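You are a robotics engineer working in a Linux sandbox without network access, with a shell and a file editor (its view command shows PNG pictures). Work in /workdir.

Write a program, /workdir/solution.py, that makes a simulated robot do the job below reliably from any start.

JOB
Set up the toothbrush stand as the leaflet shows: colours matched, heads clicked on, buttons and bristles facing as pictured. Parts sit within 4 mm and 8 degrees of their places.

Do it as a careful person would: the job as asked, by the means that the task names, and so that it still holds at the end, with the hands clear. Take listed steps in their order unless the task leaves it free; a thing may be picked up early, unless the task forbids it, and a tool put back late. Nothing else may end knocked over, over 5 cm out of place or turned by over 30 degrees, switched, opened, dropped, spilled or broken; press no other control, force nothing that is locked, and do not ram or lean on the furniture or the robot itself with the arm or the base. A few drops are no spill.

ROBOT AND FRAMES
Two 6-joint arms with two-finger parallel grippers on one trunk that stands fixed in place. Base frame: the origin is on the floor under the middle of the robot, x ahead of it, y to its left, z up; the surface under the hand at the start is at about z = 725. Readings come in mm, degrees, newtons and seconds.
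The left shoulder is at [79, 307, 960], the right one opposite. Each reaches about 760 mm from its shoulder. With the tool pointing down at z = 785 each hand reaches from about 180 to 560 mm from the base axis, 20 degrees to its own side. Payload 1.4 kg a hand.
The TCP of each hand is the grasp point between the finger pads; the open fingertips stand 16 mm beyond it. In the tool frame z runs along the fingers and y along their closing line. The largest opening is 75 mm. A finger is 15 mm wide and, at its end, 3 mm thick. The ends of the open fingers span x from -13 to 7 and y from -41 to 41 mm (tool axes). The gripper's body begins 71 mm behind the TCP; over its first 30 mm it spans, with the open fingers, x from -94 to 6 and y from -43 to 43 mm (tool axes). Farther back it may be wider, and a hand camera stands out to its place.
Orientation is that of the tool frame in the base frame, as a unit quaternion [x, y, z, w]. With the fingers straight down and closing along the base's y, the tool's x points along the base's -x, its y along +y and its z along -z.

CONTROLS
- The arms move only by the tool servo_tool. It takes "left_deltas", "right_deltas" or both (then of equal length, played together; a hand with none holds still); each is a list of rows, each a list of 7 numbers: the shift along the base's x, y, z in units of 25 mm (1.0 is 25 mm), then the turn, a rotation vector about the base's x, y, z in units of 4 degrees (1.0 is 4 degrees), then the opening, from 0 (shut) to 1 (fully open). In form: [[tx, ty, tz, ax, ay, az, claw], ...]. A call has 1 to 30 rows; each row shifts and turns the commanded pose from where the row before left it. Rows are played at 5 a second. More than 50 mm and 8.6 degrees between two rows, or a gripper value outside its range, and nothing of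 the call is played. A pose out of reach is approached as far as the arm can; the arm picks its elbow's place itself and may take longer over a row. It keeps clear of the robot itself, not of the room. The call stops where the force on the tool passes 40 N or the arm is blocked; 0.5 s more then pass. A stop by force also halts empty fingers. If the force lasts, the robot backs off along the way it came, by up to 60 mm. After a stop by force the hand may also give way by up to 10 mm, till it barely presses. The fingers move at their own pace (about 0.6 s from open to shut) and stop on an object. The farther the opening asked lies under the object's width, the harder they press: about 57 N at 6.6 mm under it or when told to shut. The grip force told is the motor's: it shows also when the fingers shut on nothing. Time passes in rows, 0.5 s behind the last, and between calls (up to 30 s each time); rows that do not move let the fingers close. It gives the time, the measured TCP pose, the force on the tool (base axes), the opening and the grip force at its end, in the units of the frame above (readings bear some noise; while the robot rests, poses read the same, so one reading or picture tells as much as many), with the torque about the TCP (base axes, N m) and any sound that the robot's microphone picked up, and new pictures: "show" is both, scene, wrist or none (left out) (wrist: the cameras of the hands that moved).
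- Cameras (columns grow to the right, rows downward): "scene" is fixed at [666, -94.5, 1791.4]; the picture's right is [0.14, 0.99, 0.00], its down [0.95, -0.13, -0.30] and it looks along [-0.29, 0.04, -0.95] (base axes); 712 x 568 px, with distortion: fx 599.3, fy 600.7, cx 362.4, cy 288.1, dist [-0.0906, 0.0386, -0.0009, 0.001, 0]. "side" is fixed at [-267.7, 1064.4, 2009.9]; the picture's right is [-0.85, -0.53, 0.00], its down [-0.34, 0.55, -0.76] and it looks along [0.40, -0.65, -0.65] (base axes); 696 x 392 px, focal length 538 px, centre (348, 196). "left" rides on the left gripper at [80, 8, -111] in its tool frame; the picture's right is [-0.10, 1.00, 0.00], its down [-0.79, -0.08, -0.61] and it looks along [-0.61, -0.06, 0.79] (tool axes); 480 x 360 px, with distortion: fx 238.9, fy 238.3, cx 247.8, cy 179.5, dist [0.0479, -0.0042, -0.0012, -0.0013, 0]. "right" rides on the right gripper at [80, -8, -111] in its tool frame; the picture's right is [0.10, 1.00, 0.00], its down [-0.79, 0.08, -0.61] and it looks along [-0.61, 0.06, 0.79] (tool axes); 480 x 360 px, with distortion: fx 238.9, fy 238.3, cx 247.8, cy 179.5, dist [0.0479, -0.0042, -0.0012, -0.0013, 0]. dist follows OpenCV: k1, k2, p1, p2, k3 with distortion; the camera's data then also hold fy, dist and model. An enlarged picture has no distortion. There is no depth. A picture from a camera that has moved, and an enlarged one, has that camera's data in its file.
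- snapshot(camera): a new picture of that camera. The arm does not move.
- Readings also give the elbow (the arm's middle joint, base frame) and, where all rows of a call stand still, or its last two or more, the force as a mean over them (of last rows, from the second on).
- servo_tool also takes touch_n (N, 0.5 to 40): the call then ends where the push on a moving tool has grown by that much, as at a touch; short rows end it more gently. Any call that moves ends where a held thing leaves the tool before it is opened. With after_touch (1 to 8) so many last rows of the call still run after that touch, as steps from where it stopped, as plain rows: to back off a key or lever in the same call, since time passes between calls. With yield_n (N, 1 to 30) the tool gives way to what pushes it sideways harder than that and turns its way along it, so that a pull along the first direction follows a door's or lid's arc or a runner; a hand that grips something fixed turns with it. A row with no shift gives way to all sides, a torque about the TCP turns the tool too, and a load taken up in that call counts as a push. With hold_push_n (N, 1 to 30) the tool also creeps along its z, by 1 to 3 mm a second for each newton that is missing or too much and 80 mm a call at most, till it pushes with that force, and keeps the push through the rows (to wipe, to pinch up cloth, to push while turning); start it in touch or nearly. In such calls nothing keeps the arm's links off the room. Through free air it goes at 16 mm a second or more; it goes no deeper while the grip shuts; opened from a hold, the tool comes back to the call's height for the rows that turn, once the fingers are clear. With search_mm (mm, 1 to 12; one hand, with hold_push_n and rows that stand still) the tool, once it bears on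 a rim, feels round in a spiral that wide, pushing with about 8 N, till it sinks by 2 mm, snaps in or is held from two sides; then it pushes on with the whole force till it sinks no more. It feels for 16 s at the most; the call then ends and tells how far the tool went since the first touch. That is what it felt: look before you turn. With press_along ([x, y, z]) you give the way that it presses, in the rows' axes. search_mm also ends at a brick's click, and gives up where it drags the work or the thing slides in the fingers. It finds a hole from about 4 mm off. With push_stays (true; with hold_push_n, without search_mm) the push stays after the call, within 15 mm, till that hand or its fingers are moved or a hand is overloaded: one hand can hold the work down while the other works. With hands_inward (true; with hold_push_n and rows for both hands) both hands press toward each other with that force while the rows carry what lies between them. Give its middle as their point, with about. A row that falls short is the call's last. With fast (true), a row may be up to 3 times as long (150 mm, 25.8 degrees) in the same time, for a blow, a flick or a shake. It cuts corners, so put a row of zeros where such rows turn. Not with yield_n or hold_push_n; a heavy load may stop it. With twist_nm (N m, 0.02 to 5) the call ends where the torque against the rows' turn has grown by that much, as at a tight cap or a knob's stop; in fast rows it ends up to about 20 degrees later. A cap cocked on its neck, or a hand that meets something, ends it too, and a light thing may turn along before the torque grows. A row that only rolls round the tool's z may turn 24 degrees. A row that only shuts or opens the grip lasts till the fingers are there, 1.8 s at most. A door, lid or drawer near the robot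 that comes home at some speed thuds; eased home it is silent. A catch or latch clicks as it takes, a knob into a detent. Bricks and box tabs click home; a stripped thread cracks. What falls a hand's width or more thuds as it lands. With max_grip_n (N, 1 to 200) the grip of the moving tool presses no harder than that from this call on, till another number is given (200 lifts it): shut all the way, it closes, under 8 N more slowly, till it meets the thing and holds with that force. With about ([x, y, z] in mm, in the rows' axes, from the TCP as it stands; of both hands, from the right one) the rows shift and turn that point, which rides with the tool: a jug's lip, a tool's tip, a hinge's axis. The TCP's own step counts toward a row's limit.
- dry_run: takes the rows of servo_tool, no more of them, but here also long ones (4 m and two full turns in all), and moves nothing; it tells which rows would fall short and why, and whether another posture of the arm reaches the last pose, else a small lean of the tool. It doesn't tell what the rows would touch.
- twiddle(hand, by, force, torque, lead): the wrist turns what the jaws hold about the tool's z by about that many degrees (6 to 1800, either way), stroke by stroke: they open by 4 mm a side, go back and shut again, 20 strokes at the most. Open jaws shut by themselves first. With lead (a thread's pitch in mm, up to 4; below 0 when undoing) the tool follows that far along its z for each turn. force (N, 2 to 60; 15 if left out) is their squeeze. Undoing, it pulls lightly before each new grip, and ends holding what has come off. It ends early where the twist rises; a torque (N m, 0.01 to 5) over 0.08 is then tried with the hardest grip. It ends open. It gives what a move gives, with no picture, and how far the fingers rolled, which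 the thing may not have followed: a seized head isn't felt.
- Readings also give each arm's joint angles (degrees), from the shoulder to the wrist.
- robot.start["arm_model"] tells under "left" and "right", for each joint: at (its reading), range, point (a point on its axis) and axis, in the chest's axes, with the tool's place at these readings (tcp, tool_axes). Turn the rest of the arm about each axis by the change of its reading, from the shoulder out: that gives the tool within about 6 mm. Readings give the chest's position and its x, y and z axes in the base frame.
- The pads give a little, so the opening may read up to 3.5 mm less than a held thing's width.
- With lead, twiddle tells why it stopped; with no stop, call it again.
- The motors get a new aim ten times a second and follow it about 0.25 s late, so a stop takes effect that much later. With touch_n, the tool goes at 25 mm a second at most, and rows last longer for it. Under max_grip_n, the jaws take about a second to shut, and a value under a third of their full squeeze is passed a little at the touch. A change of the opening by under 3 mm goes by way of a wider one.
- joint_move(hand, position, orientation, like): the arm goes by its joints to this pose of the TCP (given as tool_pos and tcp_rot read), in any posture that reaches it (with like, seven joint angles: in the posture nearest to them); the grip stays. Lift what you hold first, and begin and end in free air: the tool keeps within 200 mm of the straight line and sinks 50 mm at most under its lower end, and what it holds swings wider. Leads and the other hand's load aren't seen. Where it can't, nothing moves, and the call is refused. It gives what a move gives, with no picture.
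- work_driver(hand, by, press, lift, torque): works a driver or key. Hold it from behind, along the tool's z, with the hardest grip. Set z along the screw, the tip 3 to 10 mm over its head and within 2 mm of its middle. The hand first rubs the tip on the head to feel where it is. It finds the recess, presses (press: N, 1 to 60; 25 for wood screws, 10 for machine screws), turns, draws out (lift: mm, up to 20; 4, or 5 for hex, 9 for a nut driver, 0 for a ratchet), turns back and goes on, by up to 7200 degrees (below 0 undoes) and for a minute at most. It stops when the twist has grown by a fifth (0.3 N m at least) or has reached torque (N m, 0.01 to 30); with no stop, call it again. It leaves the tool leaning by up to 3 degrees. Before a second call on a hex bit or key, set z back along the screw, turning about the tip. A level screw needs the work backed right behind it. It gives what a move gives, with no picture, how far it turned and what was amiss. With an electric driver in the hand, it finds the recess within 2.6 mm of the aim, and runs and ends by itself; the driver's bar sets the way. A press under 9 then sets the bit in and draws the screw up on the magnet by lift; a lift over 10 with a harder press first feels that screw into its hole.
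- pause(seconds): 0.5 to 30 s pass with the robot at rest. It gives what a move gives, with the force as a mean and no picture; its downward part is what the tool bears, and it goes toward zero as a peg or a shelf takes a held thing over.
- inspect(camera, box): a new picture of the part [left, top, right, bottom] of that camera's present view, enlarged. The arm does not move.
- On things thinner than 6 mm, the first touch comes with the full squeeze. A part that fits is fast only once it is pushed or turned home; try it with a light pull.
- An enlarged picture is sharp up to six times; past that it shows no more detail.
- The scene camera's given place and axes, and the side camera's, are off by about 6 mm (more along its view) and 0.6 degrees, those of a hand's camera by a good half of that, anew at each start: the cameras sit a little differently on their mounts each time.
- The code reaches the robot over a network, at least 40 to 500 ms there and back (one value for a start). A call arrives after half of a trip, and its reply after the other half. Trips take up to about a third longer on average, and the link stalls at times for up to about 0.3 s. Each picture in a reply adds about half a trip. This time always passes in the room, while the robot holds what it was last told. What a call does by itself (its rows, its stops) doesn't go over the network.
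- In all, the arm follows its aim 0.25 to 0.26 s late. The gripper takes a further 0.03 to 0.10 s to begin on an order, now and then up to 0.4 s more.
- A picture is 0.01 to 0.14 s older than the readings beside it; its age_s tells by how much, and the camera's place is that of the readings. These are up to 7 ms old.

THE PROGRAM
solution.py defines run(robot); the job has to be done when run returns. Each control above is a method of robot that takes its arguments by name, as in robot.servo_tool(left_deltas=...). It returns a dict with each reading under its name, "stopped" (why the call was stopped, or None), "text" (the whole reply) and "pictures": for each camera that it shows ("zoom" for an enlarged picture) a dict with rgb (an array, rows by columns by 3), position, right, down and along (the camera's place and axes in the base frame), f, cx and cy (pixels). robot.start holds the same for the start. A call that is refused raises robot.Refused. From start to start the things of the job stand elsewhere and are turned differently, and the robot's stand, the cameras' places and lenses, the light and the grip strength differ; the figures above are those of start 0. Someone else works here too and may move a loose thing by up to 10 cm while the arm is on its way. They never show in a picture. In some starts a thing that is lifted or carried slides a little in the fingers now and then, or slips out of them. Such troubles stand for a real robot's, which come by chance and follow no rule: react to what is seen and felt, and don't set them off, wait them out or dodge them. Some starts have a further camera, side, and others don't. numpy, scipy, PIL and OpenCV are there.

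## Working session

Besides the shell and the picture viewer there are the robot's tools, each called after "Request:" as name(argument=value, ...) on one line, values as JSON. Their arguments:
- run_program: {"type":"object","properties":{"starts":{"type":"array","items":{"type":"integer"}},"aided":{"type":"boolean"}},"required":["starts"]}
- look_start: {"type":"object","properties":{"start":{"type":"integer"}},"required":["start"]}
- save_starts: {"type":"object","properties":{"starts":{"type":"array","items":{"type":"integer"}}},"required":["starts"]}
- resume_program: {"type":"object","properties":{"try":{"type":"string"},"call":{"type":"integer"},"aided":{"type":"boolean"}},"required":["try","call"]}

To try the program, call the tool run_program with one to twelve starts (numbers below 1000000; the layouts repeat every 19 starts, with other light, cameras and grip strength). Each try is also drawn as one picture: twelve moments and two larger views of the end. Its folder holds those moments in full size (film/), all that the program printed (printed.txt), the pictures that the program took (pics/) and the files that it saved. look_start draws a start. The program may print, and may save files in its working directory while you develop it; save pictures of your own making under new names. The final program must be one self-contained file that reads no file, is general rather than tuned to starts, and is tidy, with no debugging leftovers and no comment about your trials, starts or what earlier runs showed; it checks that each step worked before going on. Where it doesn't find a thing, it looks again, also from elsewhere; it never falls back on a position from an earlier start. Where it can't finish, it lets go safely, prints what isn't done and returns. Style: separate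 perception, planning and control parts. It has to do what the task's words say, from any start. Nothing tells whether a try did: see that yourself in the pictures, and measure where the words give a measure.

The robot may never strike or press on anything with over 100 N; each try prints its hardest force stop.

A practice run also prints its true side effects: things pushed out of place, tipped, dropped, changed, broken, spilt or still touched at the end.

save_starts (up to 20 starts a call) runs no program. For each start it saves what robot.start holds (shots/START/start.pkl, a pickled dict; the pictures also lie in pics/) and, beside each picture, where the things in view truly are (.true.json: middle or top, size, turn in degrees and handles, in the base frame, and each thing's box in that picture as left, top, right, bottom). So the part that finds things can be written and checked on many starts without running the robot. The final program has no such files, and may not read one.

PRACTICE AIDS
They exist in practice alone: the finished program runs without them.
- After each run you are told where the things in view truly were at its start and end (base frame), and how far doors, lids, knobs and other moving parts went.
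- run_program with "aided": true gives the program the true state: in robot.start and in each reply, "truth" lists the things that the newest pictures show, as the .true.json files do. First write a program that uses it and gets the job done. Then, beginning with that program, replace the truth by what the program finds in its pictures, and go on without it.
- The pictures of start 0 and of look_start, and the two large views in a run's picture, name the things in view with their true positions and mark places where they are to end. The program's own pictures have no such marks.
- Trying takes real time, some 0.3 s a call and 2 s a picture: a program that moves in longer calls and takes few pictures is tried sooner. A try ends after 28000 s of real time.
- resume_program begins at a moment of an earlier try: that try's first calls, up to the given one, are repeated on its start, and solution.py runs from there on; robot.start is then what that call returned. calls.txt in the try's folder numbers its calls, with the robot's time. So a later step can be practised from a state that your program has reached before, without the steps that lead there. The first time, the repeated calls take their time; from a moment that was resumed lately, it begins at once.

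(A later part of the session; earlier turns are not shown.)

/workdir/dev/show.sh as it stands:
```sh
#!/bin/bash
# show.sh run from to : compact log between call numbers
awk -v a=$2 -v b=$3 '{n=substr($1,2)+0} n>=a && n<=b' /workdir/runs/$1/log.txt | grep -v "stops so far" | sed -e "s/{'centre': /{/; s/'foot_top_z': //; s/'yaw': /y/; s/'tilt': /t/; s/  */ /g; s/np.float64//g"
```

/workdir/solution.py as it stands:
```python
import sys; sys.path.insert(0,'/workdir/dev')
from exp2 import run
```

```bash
        pixels = ((lens['cx'], lens['cy']) + lens['f'] * seen[:, :2] / seen[:, 2:]).clip(0, size)
        if np.ptp(pixels, axis=0).min() < 2:
            return
        half = size * np.clip((np.ptp(pixels, axis=0) / size).max() / 2 + 0.03, 1 / 12, 0.4)
        middle = ((pixels.min(0) + pixels.max(0)) / 2).clip(half, size - half)
        reply = self.robot.inspect(camera=camera, box=[int(v) for v in (*(middle - half), *(middle + half))])
        self.scene.see(camera, reply['pictures']['zoom'], enlarged=True, search=search)


''')
E
cat > src/80_worker.py <<'E'
# =====================================================================
# Control, part 2: the skills. Each checks its result and raises Trouble if
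# it did not work.
# =====================================================================

SIDE = {'left': 1, 'right': -1}
# Places of the left hand as (x, y, z, heading, tilt), above everything on the table; the right one mirrors them.
PARKED = (230, 500, 1030, 45, 20)
ROUND_VIEWS = [(330, 150, 1010, -25, 5), (300, 380, 1010, 10, 0), (321, 300, 1020, 0, 20)]
# For each kind: the height over its seat where the close fit begins, and how exactly (mm) it is brought there.
FITS = {'handle': (23, 1.0), 'dispenser': (23, 1.0), 'beaker': (5, 1.2), 'ring': (8, 0.7), 'head': (18, 0.6)}
PECKS = [(0, 0), (0, 0), (1.8, 0), (-1.8, 0), (0, 1.8), (0, -1.8), (3.4, 0), (-3.4, 0)]
HOME = 2.8                                  # a part pushed down to within this height is in its seat
CLICK_PUSH = 13.0


def posture(name, x, y, z, heading, tilt):
    return arm_joints(name, tool_pose((x, SIDE[name] * y, z), SIDE[name] * heading, tilt))[0]


class Worker:
    def __init__(self, robot):
        self.scene = Scene(robot.start)
        self.driver, self.hands, self.belief = Driver(robot, self.scene), self.scene.hands, self.scene.belief
        self.fixed_cameras = [camera for camera in self.scene.cameras if camera not in HANDS]
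        self.clicked = set()
        for camera in ('scene', *HANDS):
            self.scene.see(camera, robot.start['pictures'][camera])

    # ----- getting about -----

    def own_way(self, name, goal):
        hand = self.hands[name]
        return Space(self.scene, name).way(goal, hand.opening if hand.held else max(hand.opening, self.driver.claw[name]))

    def way(self, name, goal):
        """A way to a posture; the other arm is parked if there is none past it."""
        if np.isnan(goal).any():
            raise Trouble(f'a pose is out of the {name} arm\'s reach')
        way = self.own_way(name, goal)
        if way is None and (aside := self.own_way(OTHER[name], posture(OTHER[name], *PARKED))) is not None:
            self.driver.play({OTHER[name]: aside})
            way = self.own_way(name, goal)
        if way is None:
            raise Trouble(f'no free way for the {name} arm')
        return way

    def park(self, *names):
        for name in names:
            if np.abs(self.hands[name].joints - posture(name, *PARKED)).max() > 5:
                self.driver.play({name: self.way(name, posture(name, *PARKED))})

    def make_room(self, name, pose):
        """Parks the other arm if it is near this hand's work."""
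        other, joints = self.hands[OTHER[name]], self.hands[name].joints_for(pose[None])
        alone = Space(self.scene, name, *self.scene.known())
        if norm(other.pose[:3, 3] - pose[:3, 3]) < 220 or not alone.gaps(np.nan_to_num(joints), OPEN)[0] > FAR - 1:
            self.park(other.name)

    def approach(self, name, goal, watched):
        """Goes to a pose that depends on the watched things, and looks at them once more before it gets there."""
        hand = self.hands[name]
        for _ in range(3):
            pose, count = goal(), self.scene.count
            self.make_room(name, pose)
            way = self.way(name, hand.joints_for(pose))
            far = np.nonzero(norm(hand.frames_at(way)[-1][:, :3, 3] - pose[:3, 3]) > 70)[0]
            halt = far[-1] + 2 if len(far) else 0
            if halt:
                self.driver.play({name: way[:halt]})
                self.check_hold(name)
            self.driver.look(name)
            self.check_seen(watched, count)
            offset, rotation = gap_between(pose, goal())
            if norm(offset) < 14 and norm(rotation) < 6:
                rest = moved(hand.frames_at(way[halt:])[-1], offset)
                return self.driver.move(name, [*rest[:-1], goal()], 30)
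            if norm(offset) > 40 or norm(rotation) > 25:
                break
        raise Trouble('the work has moved')

    # ----- looking -----

    def look_around(self):
        """Both hands look over the whole table, and so do the fixed cameras."""
        if self.scene.edges is not None:
            self.park(*HANDS)
        for name, hand in self.hands.items():
            if not hand.held:
                self.driver.claw[name] = SHUT
        for view in (*ROUND_VIEWS, PARKED):
            self.driver.play({name: [posture(name, *view)] for name in HANDS}, 40)
            for camera in self.fixed_cameras if view is PARKED else HANDS:
                self.driver.look(camera)
        if not self.scene.things['leaflet'].known:
            self.scene.find_table()
            self.scene.find_leaflet()

    def look_over_table(self, thing):
        """With the arms aside, the scene camera goes over the table in enlarged pictures until it shows the thing."""
        self.park(*HANDS)
        self.driver.look('scene')
        tiles = [(x, y, TABLE_Z) for x in (300, 520, 740) for y in np.linspace(-520, 520, 5)]
        corners = np.array([(x, y, 0) for x in (-130, 130) for y in (-160, 160)])
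        for middle in [np.r_[thing.pose[:2, 3], TABLE_Z], *sorted(tiles, key=lambda tile: norm(tile - thing.pose[:3, 3]))]:
            if thing.lost:
                self.driver.look_closely('scene', middle + corners, search=True)

    def look_at(self, thing, points, ranges, wish):
        """Brings a free hand's camera to a clear view of points of the thing; gives the direction it looked from."""
        options = [(*viewpoint(self.scene, name, points, [thing], ranges, wish), name)
                   for name, hand in self.hands.items() if not hand.held]
        _, joints, name = cheapest(options)
        if joints is None:
            return None
        self.driver.claw[name] = OPEN
        self.driver.play({name: self.way(name, joints)})
        self.driver.look(name)
        if thing.known:
            self.driver.look_closely(name, thing.span(), search=True)
        return unit(self.scene.cameras[name].pose[:3, 3] - points.mean(0))

    def look_at_front(self, thing):
        mark = thing.solids[-1]
        front = unit(0.35 * UP - thing.pose[:3, 1])
        self.look_at(thing, apply(thing.pose, mark.points[::12] * (1, 1.2, 1)), (150, 300), lambda ways: 12 * (1 - ways @ front))

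    def second_view(self, name, points, shown):
        """Has the other hand's camera watch the points from across this hand's line of sight."""
        other, cameras, middle = OTHER[name], self.scene.cameras, points.mean(0)
        first = unit((cameras[name].pose[:3, 3] - middle) * (1, 1, 0))
        second = cameras[other].pose[:3, 3] - middle
        share = self.scene.clear_share(other, cameras[other].pose, points, self.scene.solids(*shown))
        if share < 0.6 or norm(second) > 520 or abs(unit(second) @ first) > 0.7:
            joints = viewpoint(self.scene, other, points, shown, (260, 520),
                               lambda ways: 2 * np.square(ways @ first) + np.square(ways[:, 2]))[1]
            way = None if joints is None else Space(self.scene, other).way(joints, OPEN)
            if way is None:
                return []
            self.driver.claw[other] = OPEN
            self.driver.play({other: way})
        self.driver.look(other)
        return [other]

    def check_seen(self, things, since):
        for thing in things:
            if thing.lost and thing.missed > since:
                raise Trouble(f'the {thing.name} is not where it was')

    def align(self, name, goal, cameras, focus, tolerance, height, tries):
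        """Looks closely and corrects until the tool is within the tolerance sideways, and in height."""
        hand = self.hands[name]
        for attempt in range(tries + 1):
            for camera in cameras:
                self.driver.look_closely(camera, focus())
            offset, rotation = gap_between(hand.pose, goal())
            if norm(offset) > 16 or norm(rotation) > 15:
                raise Trouble('the work has shifted')
            if attempt == tries or (norm(offset[:2]) < tolerance and abs(offset[2]) < height and norm(rotation) < 1.5):
                return
            self.driver.move(name, [goal()], 3)

    # ----- taking -----

    def check_hold(self, name):
        hand = self.hands[name]
        if hand.held and hand.opening < GRIPS[hand.held.kind][0] - 8:
            raise Trouble(f'the {hand.held.name} is no longer in the fingers')

    def reach(self, thing, name, goal):
        """Brings the tool to a pose on a thing along its own z, by sight; goal gives it for a distance back."""
        count = self.scene.count

        def focus():
            return thing.span() if thing.kind != 'stand' else apply(goal(), 30 * np.vstack([np.eye(3), -np.eye(3)]))

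        self.approach(name, lambda: goal(BACK_OFF), [thing])
        try:
            self.driver.look(name)
            self.align(name, lambda: goal(BACK_OFF), [name], focus, 2.5, 5, 2)
            if thing.lost or thing.seen <= count:
                thing.missed = self.scene.count
                raise Trouble(f'the {thing.name} is not where it was')
            self.driver.move(name, [goal(BACK_OFF / 2), goal(8)], 8)
            self.align(name, lambda: goal(8), [name], focus, 1.8, 3, 1)
            self.driver.move(name, [goal()], 2.5)
            self.align(name, goal, [name], focus, 1.2, 1.3 if thing.radius < 10 or thing.lying else 3, 2)
            self.check_seen([thing], count)
        except Trouble:
            self.withdraw(name)
            raise

    def grasp(self, thing, name, grasp):
        """Closes the fingers on a thing with the tool at this pose in its frame."""
        hand, (width, opening, *_), planned = self.hands[name], GRIPS[thing.kind], thing.pose
        any_yaw = thing.round or thing.lying or not thing.faced

        def goal(back=0.0):
            return (unturned(thing.pose, planned) if any_yaw else thing.pose) @ grasp @ shift(z=-back)

        self.driver.claw[name] = opening
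        self.reach(thing, name, goal)
        if not -8 < self.driver.grip(name, SHUT) - width < 4:
            self.belief.loosen(thing, thing.slack())
            self.driver.grip(name, opening)
            self.withdraw(name)
            raise Trouble(f'the fingers did not close well on the {thing.name}')
        self.belief.hang(thing, hand)
        self.belief.loosen(thing, thing.slack() / 16)
        hand.held = thing

    def take(self, thing, name, grasp):
        self.grasp(thing, name, grasp)
        self.clicked.discard(thing)
        start = self.hands[name].pose
        self.driver.move(name, [moved(start, LIFT * part * UP) for part in (0.3, 0.6, 1)], 6)
        self.check_hold(name)
        self.belief.loosen(thing, thing.slack() / 16)
        self.driver.look_closely(name, thing.span())

    def withdraw(self, name):
        """Draws the fingers back from between things."""
        hand = self.hands[name]
        postures = hand.joints_for(hand.pose @ shift(z=-np.linspace(0, BACK_OFF, 7)[1:]))
        self.driver.play({name: postures[np.isfinite(strain(postures))]}, 10)

    # ----- setting down -----

    def relax(self, name):
        """Takes all push off the tool."""
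        self.driver.play({name: [self.hands[name].joints]}, 8, free=False)

    def release(self, name, place):
        """Lets go of a thing that rests at a place, and looks whether it stays there."""
        hand = self.hands[name]
        thing = hand.held
        self.relax(name)
        self.belief.hang(thing, place.base)
        self.belief.loosen(thing, spread(1.5, 2.5, 2, 4))
        if place.base:
            self.belief.pin(thing, place.base, unturned(place.local, thing.local), spread(0.4, 0.8, 0.8, 1e3))
        elif not thing.lying:
            self.scene.settle(thing)
        hand.held, thing.missed = None, self.scene.count
        thing.seen = min(thing.seen, thing.missed - 1)
        self.driver.grip(name, GRIPS[thing.kind][1])
        self.withdraw(name)
        self.driver.look(name)
        self.driver.look_closely(name, thing.span())

    def put(self, thing, place):
        name, hand = thing.parent.name, thing.parent
        planned = place.pose @ inverse(thing.local)
        any_yaw = thing.round or not thing.faced or lean_of(place.pose) > 45

        def goal(height, aside=(0, 0, 0)):
            pose = unturned(place.pose, planned @ thing.local) if any_yaw else place.pose
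            return moved(pose @ inverse(thing.local), height * (pose[:3, 2] if place.base else UP) + aside)

        self.belief.loosen(thing, thing.slack() / 9)
        self.approach(name, lambda: goal(place.depth + 22), [place.base] if place.base else [])
        self.check_hold(name)
        self.belief.loosen(thing, thing.slack() / 9)
        self.driver.look(name)
        if place.base is None:
            self.align(name, lambda: goal(22), [name], thing.span, 6, 6, 1)
            self.driver.move(name, [goal(8)], 5)
            self.driver.move(name, [goal(-2)], 2, free=False)
        else:
            try:
                self.insert(thing, place, goal)
            except Trouble:
                rise = max((goal(place.depth + 12) - hand.pose)[2, 3], 0)
                self.driver.move(name, [moved(hand.pose, rise * part * UP) for part in (0.3, 0.6, 1)], 6)
                raise
        self.release(name, place)

    def insert(self, thing, place, goal):
        """Lowers the held thing into its seat. Where it bears on the rim, it is lifted and tried again beside."""
        name, (gate, tolerance) = thing.parent.name, FITS[thing.kind]
        hand, count, cameras = self.hands[name], self.scene.count, [name]

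        def height():
            return (inverse(place.pose) @ thing.pose)[2, 3]

        def focus():
            reach = thing.radius + 5
            seat = apply(place.pose, np.array([(x, y, -12) for x in (-reach, reach) for y in (-reach, reach)]))
            return np.vstack([thing.span(high=30), seat])

        if thing.kind in FRONTS:
            self.driver.look_closely(name, thing.span())
        if thing.kind in ('ring', 'head'):
            points = np.vstack([apply(place.pose, np.outer((-20, -10, 0, 8, 16), UP)), thing.pose[:3, 3]])
            cameras = self.second_view(name, points, [thing, place.base]) + cameras
        if gate < place.depth - 1:
            self.driver.move(name, [goal(place.depth + 8)], 6)
            self.align(name, lambda: goal(place.depth + 8), cameras, focus, 2 * tolerance, 4, 3)
        forward, inside = unit(np.cross(hand.pose[:3, 1], UP)), max(gate - 5.5, gate / 2)
        self.driver.heard = ''
        for along, across in PECKS:
            aside = along * forward + across * np.cross(UP, forward)
            self.driver.move(name, [goal(gate + 6.5, aside)], 5)
            self.align(name, lambda: goal(gate + 6.5, aside), cameras, focus, tolerance, 3, 4)
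            self.check_seen([place.base], count)
            self.driver.move(name, [goal(gate, aside), goal(max(gate - 10, -2), aside)], 2.5, free=False)
            if height() > inside:
                self.driver.move(name, [goal(max(gate - 10, 0), aside)], 4, force=-2.5 * UP, free=False)
            self.check_hold(name)
            if height() < inside and self.press_home(thing, lambda height: goal(height, aside), height):
                return
            self.relax(name)
            self.driver.move(name, [moved(hand.pose, (gate + 6.5 - height()) * UP)], 5, free=False)
            self.belief.loosen(thing, thing.slack() / 16)
        raise Trouble(f'the {thing.name} does not go into its seat')

    def press_home(self, thing, goal, height):
        """Pushes a part that has entered its seat all the way down; a head, until it clicks."""
        name = thing.parent.name
        if height() > HOME:
            self.driver.move(name, [goal(0 if thing.kind == 'head' else -2)], 4, free=False)
        for push in (CLICK_PUSH, 1.5 * CLICK_PUSH) if thing.kind == 'head' else (3, 6):
            if 'snap' in self.driver.heard or (thing.kind != 'head' and height() < HOME):
                break
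            self.driver.move(name, [goal(0)], 4, force=-push * UP, free=False)
        self.check_hold(name)
        if 'snap' not in self.driver.heard and height() > HOME:
            return False
        self.clicked.add(thing)
        return True

    # ----- turning, drawing and sliding -----

    def twist(self, thing, seat, name, grasp, angle):
        """Turns a part in its seat by an angle at most toward its front, and presses a loose head home."""
        self.grasp(thing, name, grasp)
        try:
            wanted = np.clip(yaw_of(inverse(thing.pose) @ seat.pose), -abs(angle) - 5, abs(angle) + 5)
            poses = thing.pose @ turn('z', np.linspace(0, wanted, int(abs(wanted) / 5) + 2)[1:]) @ inverse(thing.local)
            self.driver.move(name, poses, 4, free=False)
            if thing not in self.clicked:
                self.driver.heard, pose = '', unturned(seat.pose, thing.pose) @ inverse(thing.local)
                self.press_home(thing, lambda height: moved(pose, height * UP), lambda: (inverse(seat.pose) @ thing.pose)[2, 3])
        finally:
            self.release(name, seat)

    def draw_in(self, ring, name, pose, way):
        """Sets the shut fingertips into a ring and draws it over the table."""
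        hand, start = self.hands[name], ring.pose[:3, 3]
        self.driver.claw[name] = SHUT
        self.reach(ring, name, lambda back=0.0: moved(pose, ring.pose[:3, 3] - start + (back + 4) * UP))
        self.belief.hang(ring, hand)
        pressed = moved(hand.pose, -7 * UP)
        try:
            self.driver.move(name, [pressed], 2, free=False)
            self.driver.move(name, [moved(pressed, part * way) for part in np.linspace(0.1, 1, 10)], 5, free=False)
        finally:
            self.belief.hang(ring, None)
            self.belief.loosen(ring, 4 * ring.slack() + np.diag(spread(0, 8, 3, 0) ** 2))
            self.scene.settle(ring)
            self.driver.move(name, [moved(hand.pose, BACK_OFF * part * UP) for part in (0.3, 0.6, 1)], 6)
        self.driver.look(name)

    def slide(self, name, grasp, goal):
        """Slides the stand over the table to a table pose."""
        stand, hand = self.scene.things['stand'], self.hands[name]
        self.grasp(stand, name, grasp)
        try:
            for _ in range(2):
                poses = sweep(table_pose(stand.pose), goal, 13)
                self.driver.move(name, poses[1:] @ inverse(poses[0]) @ hand.pose, 12, free=False)
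                self.belief.loosen(stand, stand.slack() / 4)
                self.driver.look(name)
                miss = goal - table_pose(stand.pose)
                if norm(miss[:2]) < 12 and abs(wrap(miss[2])) < 5:
                    break
        finally:
            self.release(name, Place(None, stand.pose))

    def recover(self):
        """After trouble: notes what is no longer in the fingers."""
        for name, hand in self.hands.items():
            if hand.held and self.driver.grip(name, SHUT) < GRIPS[hand.held.kind][0] - 8:
                self.belief.reset(hand.held, None, shift(*hand.pose[:2, 3], TABLE_Z), np.zeros(6))
                hand.held.known, hand.held = False, None


E
cat > src/90_job.py <<'E'
# =====================================================================
# The job: the leaflet's steps in their order, each checked by sight.
# =====================================================================

YAW_LIMIT, YAW_DOUBT = 4.0, 2.3             # degrees by which a front may be off, and to which that must be known


class Job:
    def __init__(self, robot):
        self.worker = Worker(robot)
        self.scene, self.things = self.worker.scene, self.worker.scene.things
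        self.seats = {thing: seat for step in leaflet_steps(self.things) for thing, seat in step.items()}
        self.given_up = set()

    # ----- what is done -----

    def in_seat(self, thing):
        """Whether the part is in or on its seat, whichever way it faces."""
        seat = self.seats[thing]
        if thing.lost or seat.base.lost or isinstance(thing.parent, Hand):
            return False
        error = inverse(seat.pose) @ thing.pose
        return norm(error[:2, 3]) < 3.5 and abs(error[2, 3]) < (12 if thing.kind == 'head' else 3.5) and lean_of(error) < 7

    def seated(self, thing):
        if not self.in_seat(thing) or (thing.kind == 'head' and thing not in self.worker.clicked):
            return False
        return thing.round or (thing.faced and abs(yaw_of(inverse(self.seats[thing].pose) @ thing.pose)) < YAW_LIMIT)

    def open_parts(self):
        return [thing for thing in self.seats if not self.seated(thing)]

    # ----- looking -----

    def find(self, thing):
        """Looks again, from ever other sides, until it is known where the thing is."""
        tried = [np.array([1.0, 0, 0])]

        def look_there():
            points = apply(thing.pose, np.array([solid.centre for solid in thing.solids]))
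            way = self.worker.look_at(thing, points, (250, 420), lambda ways: 1.5 * (ways @ np.transpose(tried)).max(1)
                                      + 20 * np.maximum(0.65 - ways[:, 2], 0))
            tried.extend([] if way is None else [way])

        def look_over():
            self.scene.belief.hang(thing, None)
            self.worker.look_over_table(thing)

        ways = [look_over, look_there, self.worker.look_around, look_there, look_there]
        if not thing.seen:
            ways = [look_over, self.worker.look_around]
        for look in [look_there] * (thing.known + (thing.parent is not None)) + ways:
            if thing.lost:
                look()
        if thing.lost:
            thing.known = False
            raise Trouble(f'the {thing.name} is not to be found')

    def find_front(self, thing):
        """Looks at a standing part from its sides until its button or bristles show."""
        tried = [np.array([1.0, 0, 0])]
        for _ in range(4):
            if not thing.faced and not thing.lost:
                way = self.worker.look_at(thing, apply(thing.pose, thing.solids[-1].centre[None] * UP), (150, 320),
                                          lambda ways: 3 * (ways @ np.transpose(tried)).max(1) + 2 * ways[:, 2] ** 2)
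                tried.extend([] if way is None else [way])

    def check_front(self, thing):
        """Makes sure which way a part in its seat faces."""
        self.find_front(thing)
        for _ in range(2):
            if thing.faced and self.scene.belief.doubt(thing, self.things['stand'])[5, 5] > (YAW_DOUBT * DEG) ** 2:
                self.worker.look_at_front(thing)

    # ----- acting -----

    def carry(self, thing, seat, keep_clear=np.zeros((0, 3))):
        """One move of a part: into its seat, or to a spot on the table."""
        if not isinstance(thing.parent, Hand):
            transfer = Transfer(self.scene, thing, seat, keep_clear)
            cost, *taking = transfer.taking()
            if np.isfinite(cost):
                self.worker.take(thing, *taking)
            elif thing.kind == 'ring' and np.isfinite((drawing := transfer.drawing())[0]):
                return self.worker.draw_in(thing, *drawing[1:])
            else:
                raise Trouble(f'the hands can\'t bring the {thing.name} to its place')
        transfer = Transfer(self.scene, thing, seat, keep_clear)
        cost, place = transfer.setting()
        if not np.isfinite(cost):
            cost, place = transfer.laying() if thing.lying else Transfer(self.scene, thing, None, keep_clear).setting()
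        if not np.isfinite(cost):
            raise Trouble(f'no place for the {thing.name}')
        self.worker.put(thing, place)

    def advance(self, thing):
        """Looks at how things stand and makes the next move for this part; True once none is needed."""
        seat = self.seats[thing]
        for each in (self.things['stand'], seat.base, *self.scene.known(), thing):
            if each.lost and not isinstance(each.parent, Hand):
                self.find(each)
        if self.in_seat(thing):
            if thing.parent is not seat.base:
                self.scene.belief.hang(thing, seat.base)
            if not thing.round:
                self.check_front(thing)
            if self.seated(thing):
                return True
            cost, *twisting = Transfer(self.scene, thing, seat).twisting()
            if not np.isfinite(cost) or not thing.faced:
                raise Trouble(f'the {thing.name} can\'t be turned to face the right way')
            self.worker.twist(thing, seat, *twisting)
        else:
            if not isinstance(thing.parent, Hand) and not thing.lying:
                self.find_front(thing)
            self.carry(thing, seat)
        self.worker.driver.look('scene')
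        return False

    def persist(self, act):
        """Acts until the act reports success; after trouble the next attempt begins from what is seen then."""
        troubles = []
        for _ in range(16):
            try:
                if act():
                    return True
            except Trouble as trouble:
                print(f'Trouble: {trouble}.')
                self.worker.recover()
                troubles.append(str(trouble))
                if troubles.count(str(trouble)) > (1 if 'found' in str(trouble) else 3):
                    break
                self.worker.driver.look('scene')
        return False

    def arrange_stand(self):
        """Slides the stand to where the hands reach its seats, if that is worth it."""
        for thing in self.things.values():
            if thing.kind != 'leaflet' and thing.lost:
                self.find(thing)
        self.put_down()
        for thing in self.scene.known('handle'):
            self.find_front(thing)
        slides = Slides(self.scene, self.seats, self.open_parts())
        path = slides.best()
        for start, goal, in_the_way in path:
            for thing in in_the_way:
                self.carry(thing, None, slides.swept(path))
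            cost, name, grasp = slides.grasp(start, goal)
            if not np.isfinite(cost):
                raise Trouble('the stand can\'t be gripped')
            self.worker.slide(name, grasp, slides.places[goal])
        return True

    def put_down(self):
        """Sets what the hands still hold on a free spot of the table."""
        for hand in self.worker.hands.values():
            if hand.held:
                self.carry(hand.held, None)
        return True

    def fit_all(self):
        for thing, seat in self.seats.items():
            ready = seat.base.known and (seat.base not in self.seats or self.in_seat(seat.base))
            if ready and thing not in self.given_up and not self.persist(lambda: self.advance(thing)):
                self.given_up.add(thing)
                self.persist(self.put_down)

    def inspect(self):
        """Doubts all that was fitted, and looks at it anew with the arms aside."""
        self.worker.park(*HANDS)
        for thing in self.seats:
            if self.in_seat(thing):
                self.scene.belief.loosen(thing, spread(0.3, 0.5, 0.3, 3))
        self.worker.driver.look('scene')
        self.worker.driver.look_closely('scene', np.vstack([thing.span() for thing in (self.things['stand'], *self.seats)]))
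        return True

    def run(self):
        self.worker.look_around()
        self.persist(self.arrange_stand)
        self.fit_all()
        self.persist(self.inspect)
        self.fit_all()
        self.persist(lambda: self.worker.park(*HANDS) or True)
        left = ', '.join(thing.name for thing in self.open_parts())
        print(f'Not done: {left}.' if left else 'The stand is set up.')


def run(robot):
    Job(robot).run()
E
cat > dev/tracer.py <<'E'
"Development tracing of the worker."
from harness import *
def wrap_method(cls,name,before=None,after=None):
    f=getattr(cls,name)
    def g(self,*a,**k):
        if before: before(self,*a,**k)
        t=time.process_time()
        try: r=f(self,*a,**k)
        except S.Trouble as e:
            if not getattr(e,'told',0): log('TROUBLE in',name,':',e); e.told=1
            raise
        if after: after(self,r,time.process_time()-t,*a,**k)
        return r
    setattr(cls,name,g)
def describe(g):
    y=g[:3,1]; hd=np.arctan2(y[1],y[0])/DEG-90; z=(turn('z',-hd)@g)[:3,2]; return f"hd{wrap(hd):.0f} t{np.arctan2(z[0],-z[2])/DEG:.0f} at{g[:3,3].round()}"
def rel(sc,a,pose,base):
    P=inverse(pose)@a.pose; C=np.sqrt(np.diag(sc.belief.doubt(a,base)))
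    return f"rel {P[:3,3].round(1)} rot {(to_twist(P)[3:]/DEG).round(1)} sd {C[:3].round(1)} {C[5]/DEG:.1f}"
def where(t): return f"{apply(t.pose,t.middle[None])[0].round()} lean{lean_of(t.pose):.0f} y{yaw_of(t.pose):.0f}"+(' LOST' if t.lost else '')+('' if t.faced else ' unfaced')
def install():
    W=S.Worker; S.print=lambda *a:(log(*a),builtins.print(*a))
    wrap_method(S.Transfer,'taking',after=lambda s,r,t:log(f'PLAN {s.thing.name} {r[0]:.1f} {r[1]}',describe(s.thing.pose@r[2]) if r[1] else '',f'{t:.0f}s',where(s.thing) if s.thing.lying else ''))
    wrap_method(S.Transfer,'setting',after=lambda s,r,t:log(f'  set {r[0]:.1f}',r[1] and (r[1].base and r[1].base.name,describe(r[1].pose@inverse(s.thing.local)),round(yaw_of(r[1].local))),f'{t:.0f}s'))
    wrap_method(S.Transfer,'laying',after=lambda s,r,t:log(f'  LAY {r[0]:.1f}',r[1] and describe(r[1].pose@inverse(s.thing.local)),f'{t:.0f}s'))
    wrap_method(S.Transfer,'twisting',after=lambda s,r,t:log(f'TWIST {s.thing.name} {r[0]:.1f} {r[1]} by {r[3]:.1f}',describe(s.thing.pose@r[2]),true_of(s.thing)))
    wrap_method(S.Transfer,'drawing',after=lambda s,r,t:log(f'DRAW {r[0]:.1f} {r[1]}',r[2][:3].round(2).tolist()))
    wrap_method(S.Slides,'best',after=lambda s,r,t:log(f'SLIDES job {s.jobs[0]:.1f}',s.places[0].round(),[(s.places[b].round(),round(s.jobs[b],1),[x.name for x in g]) for a,b,g in r],f'{t:.0f}s'))
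    wrap_method(S.Space,'way',after=lambda s,r,t,*a:log('   way',s.hand.name,None if r is None else len(r),f'{t:.1f}s') if r is None or t>4 else None)
    wrap_method(W,'look_around',after=lambda s,r,t:log('AROUND lost:',[x.name for x in s.scene.things.values() if x.lost]))
    wrap_method(W,'look_over_table',after=lambda s,r,t,th:log('OVER',th.name,where(th),true_of(th)))
    wrap_method(W,'look_at',after=lambda s,r,t,th,*a:log('LOOK AT',th.name,r if r is None else (th.pose[:3,:3].T@r).round(2),where(th),f'sd {np.sqrt(s.belief.doubt(th,s.scene.things["stand"])[5,5])/DEG:.1f}',true_of(th)))
    wrap_method(W,'second_view',after=lambda s,r,t,*a:log('   second view',r,[describe(s.hands[n].pose) for n in r]))
    wrap_method(W,'grasp',after=lambda s,r,t,th,n,g:log('  gripped',th.name,'w',s.hands[n].opening,'in hand',(inverse(g)@inverse(th.local))[:3,3].round(1) if not th.round else ''))
    wrap_method(W,'take',after=lambda s,r,t,th,n,g:log('  lifted',describe(inverse(th.local)),'plan',describe(g),true_of(th)))
    def put_before(s,th,pl): G.put=(th,pl)
    def put_after(s,r,t,th,pl,*a): log('  PUT',th.name,rel(s.scene,th,pl.pose,pl.base),'LOST' if th.lost else '',true_of(th)); G.put=None
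    G.put=None; wrap_method(W,'put',put_before,put_after); wrap_method(W,'twist',None,put_after)
    def moved_(d,r,t,name,poses,pace,**k):
        if pace>8 or not G.put or d.scene.hands[name].held is None: return
        th,pl=G.put; log('    move',rel(d.scene,th,pl.pose,pl.base),'push',-k.get('force',np.zeros(3))[2],'F',d.reply[name+'_force'],d.heard)
    wrap_method(S.Driver,'move',after=moved_)
    def aligned(s,r,t,name,goal,*a):
        o,q=gap_between(s.hands[name].pose,goal()); log('    aligned',o.round(1),q.round(1),rel(s.scene,G.put[0],G.put[1].pose,G.put[1].base) if G.put else '')
    wrap_method(W,'align',after=aligned)
    wrap_method(W,'slide',before=lambda s,n,g,goal:log('SLIDE',n,describe(g),goal.round()),after=lambda s,r,t,n,g,goal:log('  slid to',S.table_pose(s.scene.things['stand'].pose).round(),true_of(s.scene.things['stand'])))
    wrap_method(W,'draw_in',after=lambda s,r,t,th,*a:log('  drawn to',where(th),true_of(th)))
    wrap_method(S.Job,'inspect',after=lambda s,r,t:log('INSPECT',[x.name for x in s.open_parts()]))
    for n in ('approach','insert','way','recover'): wrap_method(W,n)
def run(robot):
    robot=begin(robot); install(); t=time.process_time()
    try: S.run(robot)
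    except Exception: log(traceback.format_exc()); print(traceback.format_exc())
    log('END cpu',round(time.process_time()-t))
if __name__=='__main__':
    os.makedirs('/workdir/tmp/replay',exist_ok=True); os.chdir('/workdir/tmp/replay')
    try: run(Replay('/workdir/runs/'+sys.argv[1]))
    except Replay.End as e: print(e)
E
python3 - <<'E'
import sys; sys.path.insert(0,'dev')
from ed import *
sub('dev/harness.py',"            r=getattr(s.r,name)(**k); s.n+=1;","            if s.clock>G.cap: raise RuntimeError('dev time cap')\n            r=getattr(s.r,name)(**k); s.n+=1;")
sub('dev/harness.py',"verbose=True)","verbose=True,cap=2000)")
sub('dev/harness.py',"    G.robot=robot if","    if not isinstance(robot,Replay): open('source.py','w').write(source())\n    G.robot=robot if")
sub('dev/harness.py',"apply(thing.pose,thing.solids[0].centre[None])[0]))","apply(thing.pose,thing.middle[None])[0]))")
E
cat > dev/use.sh <<'E'
#!/bin/bash
# use.sh dev|final
if [ "$1" = final ]; then cat /workdir/src/*.py > /workdir/solution.py; else printf "import sys; sys.path.insert(0,'/workdir/dev')\nfrom ${2:-tracer} import run\n" > /workdir/solution.py; fi
E
chmod +x dev/use.sh; cat dev/feas2.py; python3 -m pyflakes --version; cat src/*.py > tmp/all.py; python3 -m pyflakes tmp/all.py; cd dev; python3 offline.py 0,3,7 12
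```

```text
from feas import *
from topdown import draw
for s in map(int,sys.argv[1].split(',')):
    t0=time.time(); sc=scene_from_truth(s); seats={t:p for st in leaflet_steps(sc.things) for t,p in st.items()}; ims=[draw(sc,s)]
    sl=Slides(sc,seats,list(seats)); t1=time.time(); path=sl.best(); t2=time.time()
    txt=f'{s} n{len(sl.places)} now {sl.jobs[0]:.1f} best {sl.jobs.min():.1f} {t1-t0:.0f}s {t2-t1:.0f}s'
    for a,b,gone in path:
        c,name,g=sl.grasp(a,b,*gone); txt+=f'\n   {sl.places[a].round()} -> {sl.places[b].round()} job {sl.jobs[b]:.1f} {c:.1f} {name} x{g[0,3]:.0f} {describe(g)} {[t.name for t in gone]}'
    for t in {t for a,b,gone in path for t in gone}:
        c,name,g=Transfer(sc,t,None,sl.swept(path)).taking()
        if not np.isfinite(c): txt+=f'\n   cannot move {t.name}'; continue
        t.parent=sc.hands[name]; t.local=inverse(g); c2,pl=Transfer(sc,t,None,sl.swept(path)).setting(); t.parent,t.local=None,pl.local
    if path:
        sc.things['stand'].local=on_table(sl.places[path[-1][1]]); ims.append(draw(sc,s)); tile(ims,f'/workdir/tmp/sl{s}.png',2)
        r=simulate(sc); txt+=f'\n   {r[0]:.0f} {r[1]}'
    print(txt,flush=True)
0 13.2s 2.2s sc:stand,rack,holder,beaker,greenrin,purpleri le:orangeha,purpleha,dispense ri:orangeri sc: ri: le:greenhan ri: le: ri: le: ri: le: sc: ri: le:
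    stan -15,-4,-0 | rack -12,-4,1 | hold -20,-3,1 | beak -16,-1,-0 | grhand -18,-3,0 | orhand -20,-2,-0 | puhand -19,-3,0 | disp -18,-1,-0 | grring -11,-4,-0 | orring -12,-5,-0 | puring -10,-1,-0 | fihead -12,-3,1 | sehead -11,-3,1 | thhead -11,-4,1
    leaflet 2.59 [685. -50.] -96.0
3 10.4s 2.4s sc:stand,rack,holder,orangeha,purpleha,dispense,greenrin,orangeri le:greenhan,purpleri ri:beaker sc: ri: le: ri: le: ri: le: ri: le: sc: ri: le:
    stan 12,-9,-1 | rack 13,-10,0 | hold 10,-9,1 | beak 14,-10,0 | grhand 11,-9,0 y12 | orhand 10,-9,-0 y6 | puhand 10,-9,0 y5 | disp 10,-8,-0 | grring 12,-9,-1 | orring 12,-9,-0 | puring 14,-9,-0 | fihead 14,-10,0 | sehead 14,-11,0 | thhead 13,-10,0
    leaflet 2.57 [690.  40.] -87.0
7 14.8s 2.2s sc:stand,rack,holder,beaker,greenhan,orangeha,purpleha,dispense,greenrin,orangeri,purpleri le: ri: sc: ri: le: ri: le: ri: le: ri: le: sc: ri: le:
    stan 15,-13,-0 | rack 17,-16,1 | hold 11,-13,1 | beak 17,-13,-0 | grhand 12,-13,-0 | orhand 10,-14,-0 | puhand 12,-13,-0 | disp 13,-13,-0 | grring 18,-15,-0 | orring 16,-17,-0 | puring 19,-18,0 | fihead 16,-15,0 | sehead 16,-15,0 | thhead 18,-15,1
    leaflet 2.57 [785. -70.] -93.0
python3.13: No module named pyflakes
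python3.13: No module named pyflakes
```

```bash
cd /workdir; dev/use.sh dev; cat solution.py
```

```text
import sys; sys.path.insert(0,'/workdir/dev')
from tracer import run
```

Request:
run_program(starts=[30,21,33,38], aided=true)

```text
start 30: the program ran to its end; ended at 929 s after 490 calls; force stops 0; side effects: none; picture: runs/015_start30/film.png
truly, at the start (base frame, mm): toothbrush stand middle [529.0, 80.0, 755.0], turned 7.0 degrees; toothbrush handle middle [386.0, 228.0, 805.0], turned -79.0 degrees; marker ring middle [387.0, -231.0, 729.0], turned 35.0 degrees; toothbrush handle middle [361.0, 355.0, 805.0], turned -79.0 degrees; marker ring middle [662.0, -398.0, 729.0], turned 6.0 degrees; toothbrush handle middle [374.0, 291.0, 805.0], turned -79.0 degrees; marker ring middle [575.0, -346.0, 729.0], turned 54.0 degrees; toothpaste dispenser middle [490.0, 297.0, 783.0], turned -88.0 degrees; rinsing beaker middle [482.0, -69.0, 763.0], turned 165.0 degrees; brush head middle [540.0, -153.0, 768.0], turned -81.0 degrees; brush head middle [548.0, -202.0, 768.0], turned -81.0 degrees; brush head middle [556.0, -251.0, 768.0], turned -81.0 degrees; brush head rack middle [523.0, -206.0, 736.0], turned -81.0 degrees; handle holder middle [374.0, 291.0, 735.0], turned -79.0 degrees
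truly, at the end (base frame, mm): toothbrush stand middle [486.0, 102.0, 755.0], turned -3.0 degrees; toothbrush handle middle [369.0, 108.0, 811.0], turned -2.0 degrees; marker ring middle [368.0, 108.0, 863.0], turned 83.0 degrees; toothbrush handle middle [424.0, 106.0, 811.0], turned -5.0 degrees; marker ring middle [423.0, 106.0, 863.0], turned 61.0 degrees; toothbrush handle middle [479.0, 103.0, 811.0], turned -5.0 degrees; marker ring middle [479.0, 103.0, 863.0], turned 100.0 degrees; toothpaste dispenser middle [534.0, 99.0, 795.0], turned -123.0 degrees; rinsing beaker middle [599.0, 96.0, 775.0], turned -178.0 degrees; brush head middle [369.0, 106.0, 903.0], turned 0.0 degrees; brush head middle [423.0, 103.0, 903.0], turned -2.0 degrees; brush head middle [479.0, 100.0, 903.0], turned -1.0 degrees; handle holder middle [373.0, 291.0, 735.0], turned -79.0 degrees
The stand is set up.

start 21: the program ran to its end; ended at 1647 s after 829 calls; force stops 0; side effects: none; picture: runs/015_start21/film.png
truly, at the start (base frame, mm): toothbrush stand middle [457.0, 118.0, 755.0], turned -171.0 degrees; toothbrush handle middle [321.0, 254.0, 805.0], turned -113.0 degrees; marker ring middle [383.0, -42.0, 729.0], turned 95.0 degrees; toothbrush handle middle [371.0, 374.0, 805.0], turned -113.0 degrees; marker ring middle [494.0, -379.0, 729.0], turned -23.0 degrees; toothbrush handle middle [346.0, 314.0, 805.0], turned -113.0 degrees; marker ring middle [542.0, -265.0, 729.0], turned -176.0 degrees; toothpaste dispenser middle [541.0, 254.0, 783.0], turned -72.0 degrees; rinsing beaker middle [542.0, -75.0, 763.0], turned -144.0 degrees; brush head middle [427.0, -190.0, 768.0], turned -62.0 degrees; brush head middle [450.0, -234.0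, 768.0], turned -62.0 degrees; brush head middle [474.0, -278.0, 768.0], turned -62.0 degrees; handle holder middle [346.0, 314.0, 735.0], turned -113.0 degrees; brush head rack middle [428.0, -246.0, 736.0], turned -62.0 degrees
truly, at the end (base frame, mm): toothbrush stand middle [326.0, -44.0, 755.0], turned -117.0 degrees; toothbrush handle middle [380.0, 61.0, 811.0], turned -117.0 degrees; marker ring middle [381.0, 61.0, 863.0], turned 118.0 degrees; toothbrush handle middle [354.0, 11.0, 811.0], turned -117.0 degrees; marker ring middle [355.0, 11.0, 863.0], turned 45.0 degrees; toothbrush handle middle [330.0, -37.0, 811.0], turned -117.0 degrees; marker ring middle [330.0, -37.0, 863.0], turned -138.0 degrees; toothpaste dispenser middle [305.0, -87.0, 795.0], turned -100.0 degrees; rinsing beaker middle [564.0, -443.0, 763.0], turned 178.0 degrees; brush head middle [378.0, 62.0, 903.0], turned -121.0 degrees; brush head middle [352.0, 12.0, 903.0], turned -117.0 degrees; brush head middle [327.0, -35.0, 903.0], turned -116.0 degrees; handle holder middle [344.0, 314.0, 735.0], turned -113.0 degrees; brush head rack middle [428.0, -246.0, 736.0], turned -62.0 degrees
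Trouble: the green ring is not where it was.
Trouble: the beaker does not go into its seat.
Trouble: the beaker does not go into its seat.
Trouble: the beaker does not go into its seat.
Trouble: the beaker does not go into its seat.
Not done: beaker.

start 33: the program ran to its end; ended at 1076 s after 611 calls; force stops 0; side effects: none; picture: runs/015_start33/film.png
truly, at the start (base frame, mm): toothbrush stand middle [603.0, 3.0, 755.0], turned 15.0 degrees; toothbrush handle middle [432.0, 196.0, 805.0], turned -95.0 degrees; marker ring middle [525.0, -407.0, 729.0], turned -18.0 degrees; toothbrush handle middle [443.0, 325.0, 805.0], turned -95.0 degrees; marker ring middle [768.0, -346.0, 729.0], turned 80.0 degrees; toothbrush handle middle [437.0, 261.0, 805.0], turned -95.0 degrees; marker ring middle [556.0, -366.0, 729.0], turned 102.0 degrees; toothpaste dispenser middle [564.0, 234.0, 783.0], turned -67.0 degrees; rinsing beaker middle [642.0, -213.0, 763.0], turned -41.0 degrees; brush head middle [474.0, -181.0, 768.0], turned -74.0 degrees; brush head middle [488.0, -229.0, 768.0], turned -74.0 degrees; brush head middle [502.0, -277.0, 768.0], turned -74.0 degrees; handle holder middle [437.0, 261.0, 735.0], turned -95.0 degrees; brush head rack middle [464.0, -236.0, 736.0], turned -74.0 degrees
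truly, at the end (base frame, mm): toothbrush stand middle [516.0, -3.0, 755.0], turned -29.0 degrees; toothbrush handle middle [413.0, 54.0, 811.0], turned -29.0 degrees; marker ring middle [412.0, 55.0, 863.0], turned 26.0 degrees; toothbrush handle middle [461.0, 27.0, 811.0], turned -30.0 degrees; marker ring middle [461.0, 27.0, 863.0], turned 144.0 degrees; toothbrush handle middle [509.0, 1.0, 811.0], turned -29.0 degrees; marker ring middle [509.0, 1.0, 863.0], turned 139.0 degrees; toothpaste dispenser middle [558.0, -25.0, 795.0], turned -71.0 degrees; rinsing beaker middle [614.0, -58.0, 775.0], turned 20.0 degrees; brush head middle [412.0, 52.0, 903.0], turned -29.0 degrees; brush head middle [460.0, 24.0, 903.0], turned -29.0 degrees; brush head middle [507.0, -1.0, 903.0], turned -30.0 degrees; handle holder middle [436.0, 261.0, 735.0], turned -95.0 degrees
The stand is set up.

start 38: the program ran to its end; ended at 1031 s after 469 calls; force stops 0; side effects: none; picture: runs/015_start38/film.png
truly, at the start (base frame, mm): toothbrush stand middle [377.0, -76.0, 755.0], turned -78.0 degrees; toothbrush handle middle [374.0, 147.0, 805.0], turned -100.0 degrees; marker ring middle [328.0, -414.0, 729.0], turned -177.0 degrees; toothbrush handle middle [396.0, 275.0, 805.0], turned -100.0 degrees; marker ring middle [310.0, -317.0, 729.0], turned 138.0 degrees; toothbrush handle middle [385.0, 211.0, 805.0], turned -100.0 degrees; marker ring middle [590.0, -397.0, 729.0], turned -113.0 degrees; toothpaste dispenser middle [517.0, 175.0, 783.0], turned -85.0 degrees; rinsing beaker middle [508.0, 14.0, 763.0], turned -155.0 degrees; brush head middle [440.0, -320.0, 768.0], turned -90.0 degrees; brush head middle [440.0, -370.0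, 768.0], turned -90.0 degrees; brush head middle [440.0, -420.0, 768.0], turned -90.0 degrees; handle holder middle [385.0, 211.0, 735.0], turned -100.0 degrees; brush head rack middle [415.0, -370.0, 736.0], turned -90.0 degrees
truly, at the end (base frame, mm): toothbrush stand middle [377.0, -76.0, 755.0], turned -78.0 degrees; toothbrush handle middle [354.0, 39.0, 811.0], turned -78.0 degrees; marker ring middle [354.0, 40.0, 863.0], turned -108.0 degrees; toothbrush handle middle [365.0, -16.0, 811.0], turned -79.0 degrees; marker ring middle [365.0, -16.0, 863.0], turned 176.0 degrees; toothbrush handle middle [376.0, -68.0, 811.0], turned -78.0 degrees; marker ring middle [376.0, -68.0, 863.0], turned -51.0 degrees; toothpaste dispenser middle [387.0, -122.0, 795.0], turned -111.0 degrees; rinsing beaker middle [401.0, -185.0, 775.0], turned -129.0 degrees; brush head middle [351.0, 39.0, 903.0], turned -78.0 degrees; brush head middle [362.0, -16.0, 903.0], turned -79.0 degrees; brush head middle [454.0, -261.0, 760.0], turned -85.0 degrees; brush head rack middle [415.0, -371.0, 736.0], turned -90.0 degrees; handle holder middle [384.0, 211.0, 735.0], turned -100.0 degrees
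Trouble: stopped in row 22 (right hand): the held thing left the tool; the commanded pose is now the measured one.
Trouble: the third head is not where it was.
Trouble: the third head is not where it was.
Trouble: the third head is not where it was.
Trouble: the third head is not where it was.
Not done: third head.
```

```bash
cd /workdir; grep -n "left the tool" runs/015_start38/log.txt | head -2; dev/show.sh 015_start38 318 372 | cut -c1-210 | tail -n +8 | head -70
```

```text
304:[337 709s]    !! stopped in row 22 (right hand): the held thing left the tool; the commanded pose is now the measured one ['heard: thud', 'stopped in row 22 (right hand): the held thing left the tool; the commanded pose is now the measured one']
305:[337 709s] TROUBLE in approach : stopped in row 22 (right hand): the held thing left the tool; the commanded pose is now the measured one
[329 692s] see right z thhead:243/0.88/1 rack:30/1.00/4
[329 692s] aligned [ 1. 2.2 -0.6] [-0.4 0. 0.5] 
[331 695s] see right z thhead:251/0.94/1 rack:26/1.00/1
[331 695s] aligned [ 1.2 -1. -1. ] [-0.2 0. 0. ] 
[333 698s] see right z thhead:257/0.96/0 rack:23/1.00/0
[333 698s] aligned [-0.5 0.2 0.4] [0.1 0.2 0.2] 
[334 700s] gripped third head w 12.6 in hand [-0. -0.2 1.2]
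[336 702s] see right z thhead:134/0.95/0 rack:26/1.00/1
[336 702s] lifted hd90 t20 at[ 0. -1. 23.] plan hd90 t20 at[-0. -1. 24.] {[440.0, -420.0, 795.0], y-90.0, t0, [759.0, 830.0]}
[336 702s] set 0.4 ('purple handle', 'hd12 t20 at[376. -75. 890.]', 0) 0s
[337 709s] !! stopped in row 22 (right hand): the held thing left the tool; the commanded pose is now the measured one ['heard: thud', 'stopped in row 22 (right hand): the held thing left the tool; the commande
[337 709s] TROUBLE in approach : stopped in row 22 (right hand): the held thing left the tool; the commanded pose is now the measured one
[337 709s] Trouble: stopped in row 22 (right hand): the held thing left the tool; the commanded pose is now the measured one.
[339 710s] see scene stan:130/0.92/0 rack:120/0.98/1 disp:66/0.97/0 beak:59/0.98/1 puhand:10/0.70/0 -
[342 725s] see scene stan:175/0.91/0 rack:120/0.98/0 disp:66/0.97/0 beak:59/0.98/1 puhand:43/0.93/0 hold:62/0.98/1 orhand:11/1.00/0 - sehead:31/0.97/2 grhand:10/0.80/0 - fihead:33/0.88/5
[343 725s] see scene z stan:279/0.89/4 rack:98/1.00/3 beak:73/1.00/0 puhand:35/1.00/0
[343 725s] OVER third head [ 450. -242. 732.] lean91 y-164 unfaced {[454.0, -261.0, 760.0], y-85.0, t0, [725.0, 796.0]}
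[343 725s] PLAN third head 6.5 right hd-74 t31 at[ 454. -256. 744.] 0s [ 450. -242. 732.] lean91 y-164 unfaced
[346 738s] see right rack:115/0.98/7 thhead:72/0.39/3 -
[348 741s] see right rack:98/0.98/2 thhead:57/0.47/4w -
[349 741s] see right z thhead:102/0.37/1w - rack:25/0.84/2
[349 741s] aligned [ 0.2 -0.1 1.3] [ 0.2 -0.4 0.4] rel [ 212.3 40. -136.1] rot [ 71.7 -66.8 -65.4] sd [3.1 2.2 2. ] 3.0
[350 746s] TROUBLE in grasp : the third head is not where it was
[350 746s] Trouble: the third head is not where it was.
[351 746s] see scene rack:120/0.99/0 stan:90/0.92/0 disp:66/0.95/0 beak:50/0.98/0 thhead:28/0.82/0
[351 746s] PLAN third head 6.5 right hd-74 t31 at[ 454. -256. 744.] 0s [ 450. -242. 732.] lean91 y-164 unfaced
[353 752s] see right rack:116/0.99/1 thhead:72/0.43/4 -
[355 755s] see right rack:96/0.98/2 thhead:49/0.49/2 -
[356 755s] see right z thhead:104/0.50/2w - rack:26/0.96/2
[356 755s] aligned [ 0.4 -0.7 0.3] [-0. -0.2 0. ] rel [ 212.5 40. -136. ] rot [ 71.8 -66.8 -65.2] sd [3.1 2.2 2. ] 3.1
[357 759s] TROUBLE in grasp : the third head is not where it was
[357 759s] Trouble: the third head is not where it was.
[358 759s] see scene rack:120/0.99/0 stan:92/0.91/0 disp:67/0.96/0 beak:52/1.00/0 thhead:28/0.82/0
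[358 759s] PLAN third head 6.5 right hd-74 t31 at[ 454. -257. 744.] 0s [ 450. -242. 732.] lean91 y-164 unfaced
[360 764s] see right rack:116/0.99/1 thhead:75/0.37/5w -
[362 768s] see right rack:96/0.99/1 thhead:48/0.48/5 -
[363 768s] see right z thhead:99/0.47/2w - rack:26/0.88/2
[363 768s] aligned [ 0.3 -2.1 0.5] [-0.1 -0.1 0.3] rel [ 212.6 40. -135.9] rot [ 71.9 -66.8 -65.1] sd [3.1 2.2 2. ] 3.2
[364 772s] TROUBLE in grasp : the third head is not where it was
[364 772s] Trouble: the third head is not where it was.
[365 772s] see scene rack:120/0.99/0 stan:93/0.92/0 disp:67/0.94/0 beak:52/0.98/0 thhead:28/0.82/0
[365 772s] PLAN third head 6.4 right hd-74 t32 at[ 454. -257. 744.] 0s [ 450. -242. 732.] lean92 y-164 unfaced
[367 778s] see right rack:116/0.99/0 thhead:65/0.43/3 -
[369 781s] see right rack:97/0.99/1 thhead:55/0.47/3w -
[370 781s] see right z thhead:89/0.40/1w - rack:25/0.92/2
[370 781s] aligned [0.1 0.3 1. ] [-0.2 -0. -0.1] rel [ 212.8 40. -135.8] rot [ 72. -66.9 -65. ] sd [3.1 2.2 2. ] 3.2
[371 786s] TROUBLE in grasp : the third head is not where it was
[371 786s] Trouble: the third head is not where it was.
```

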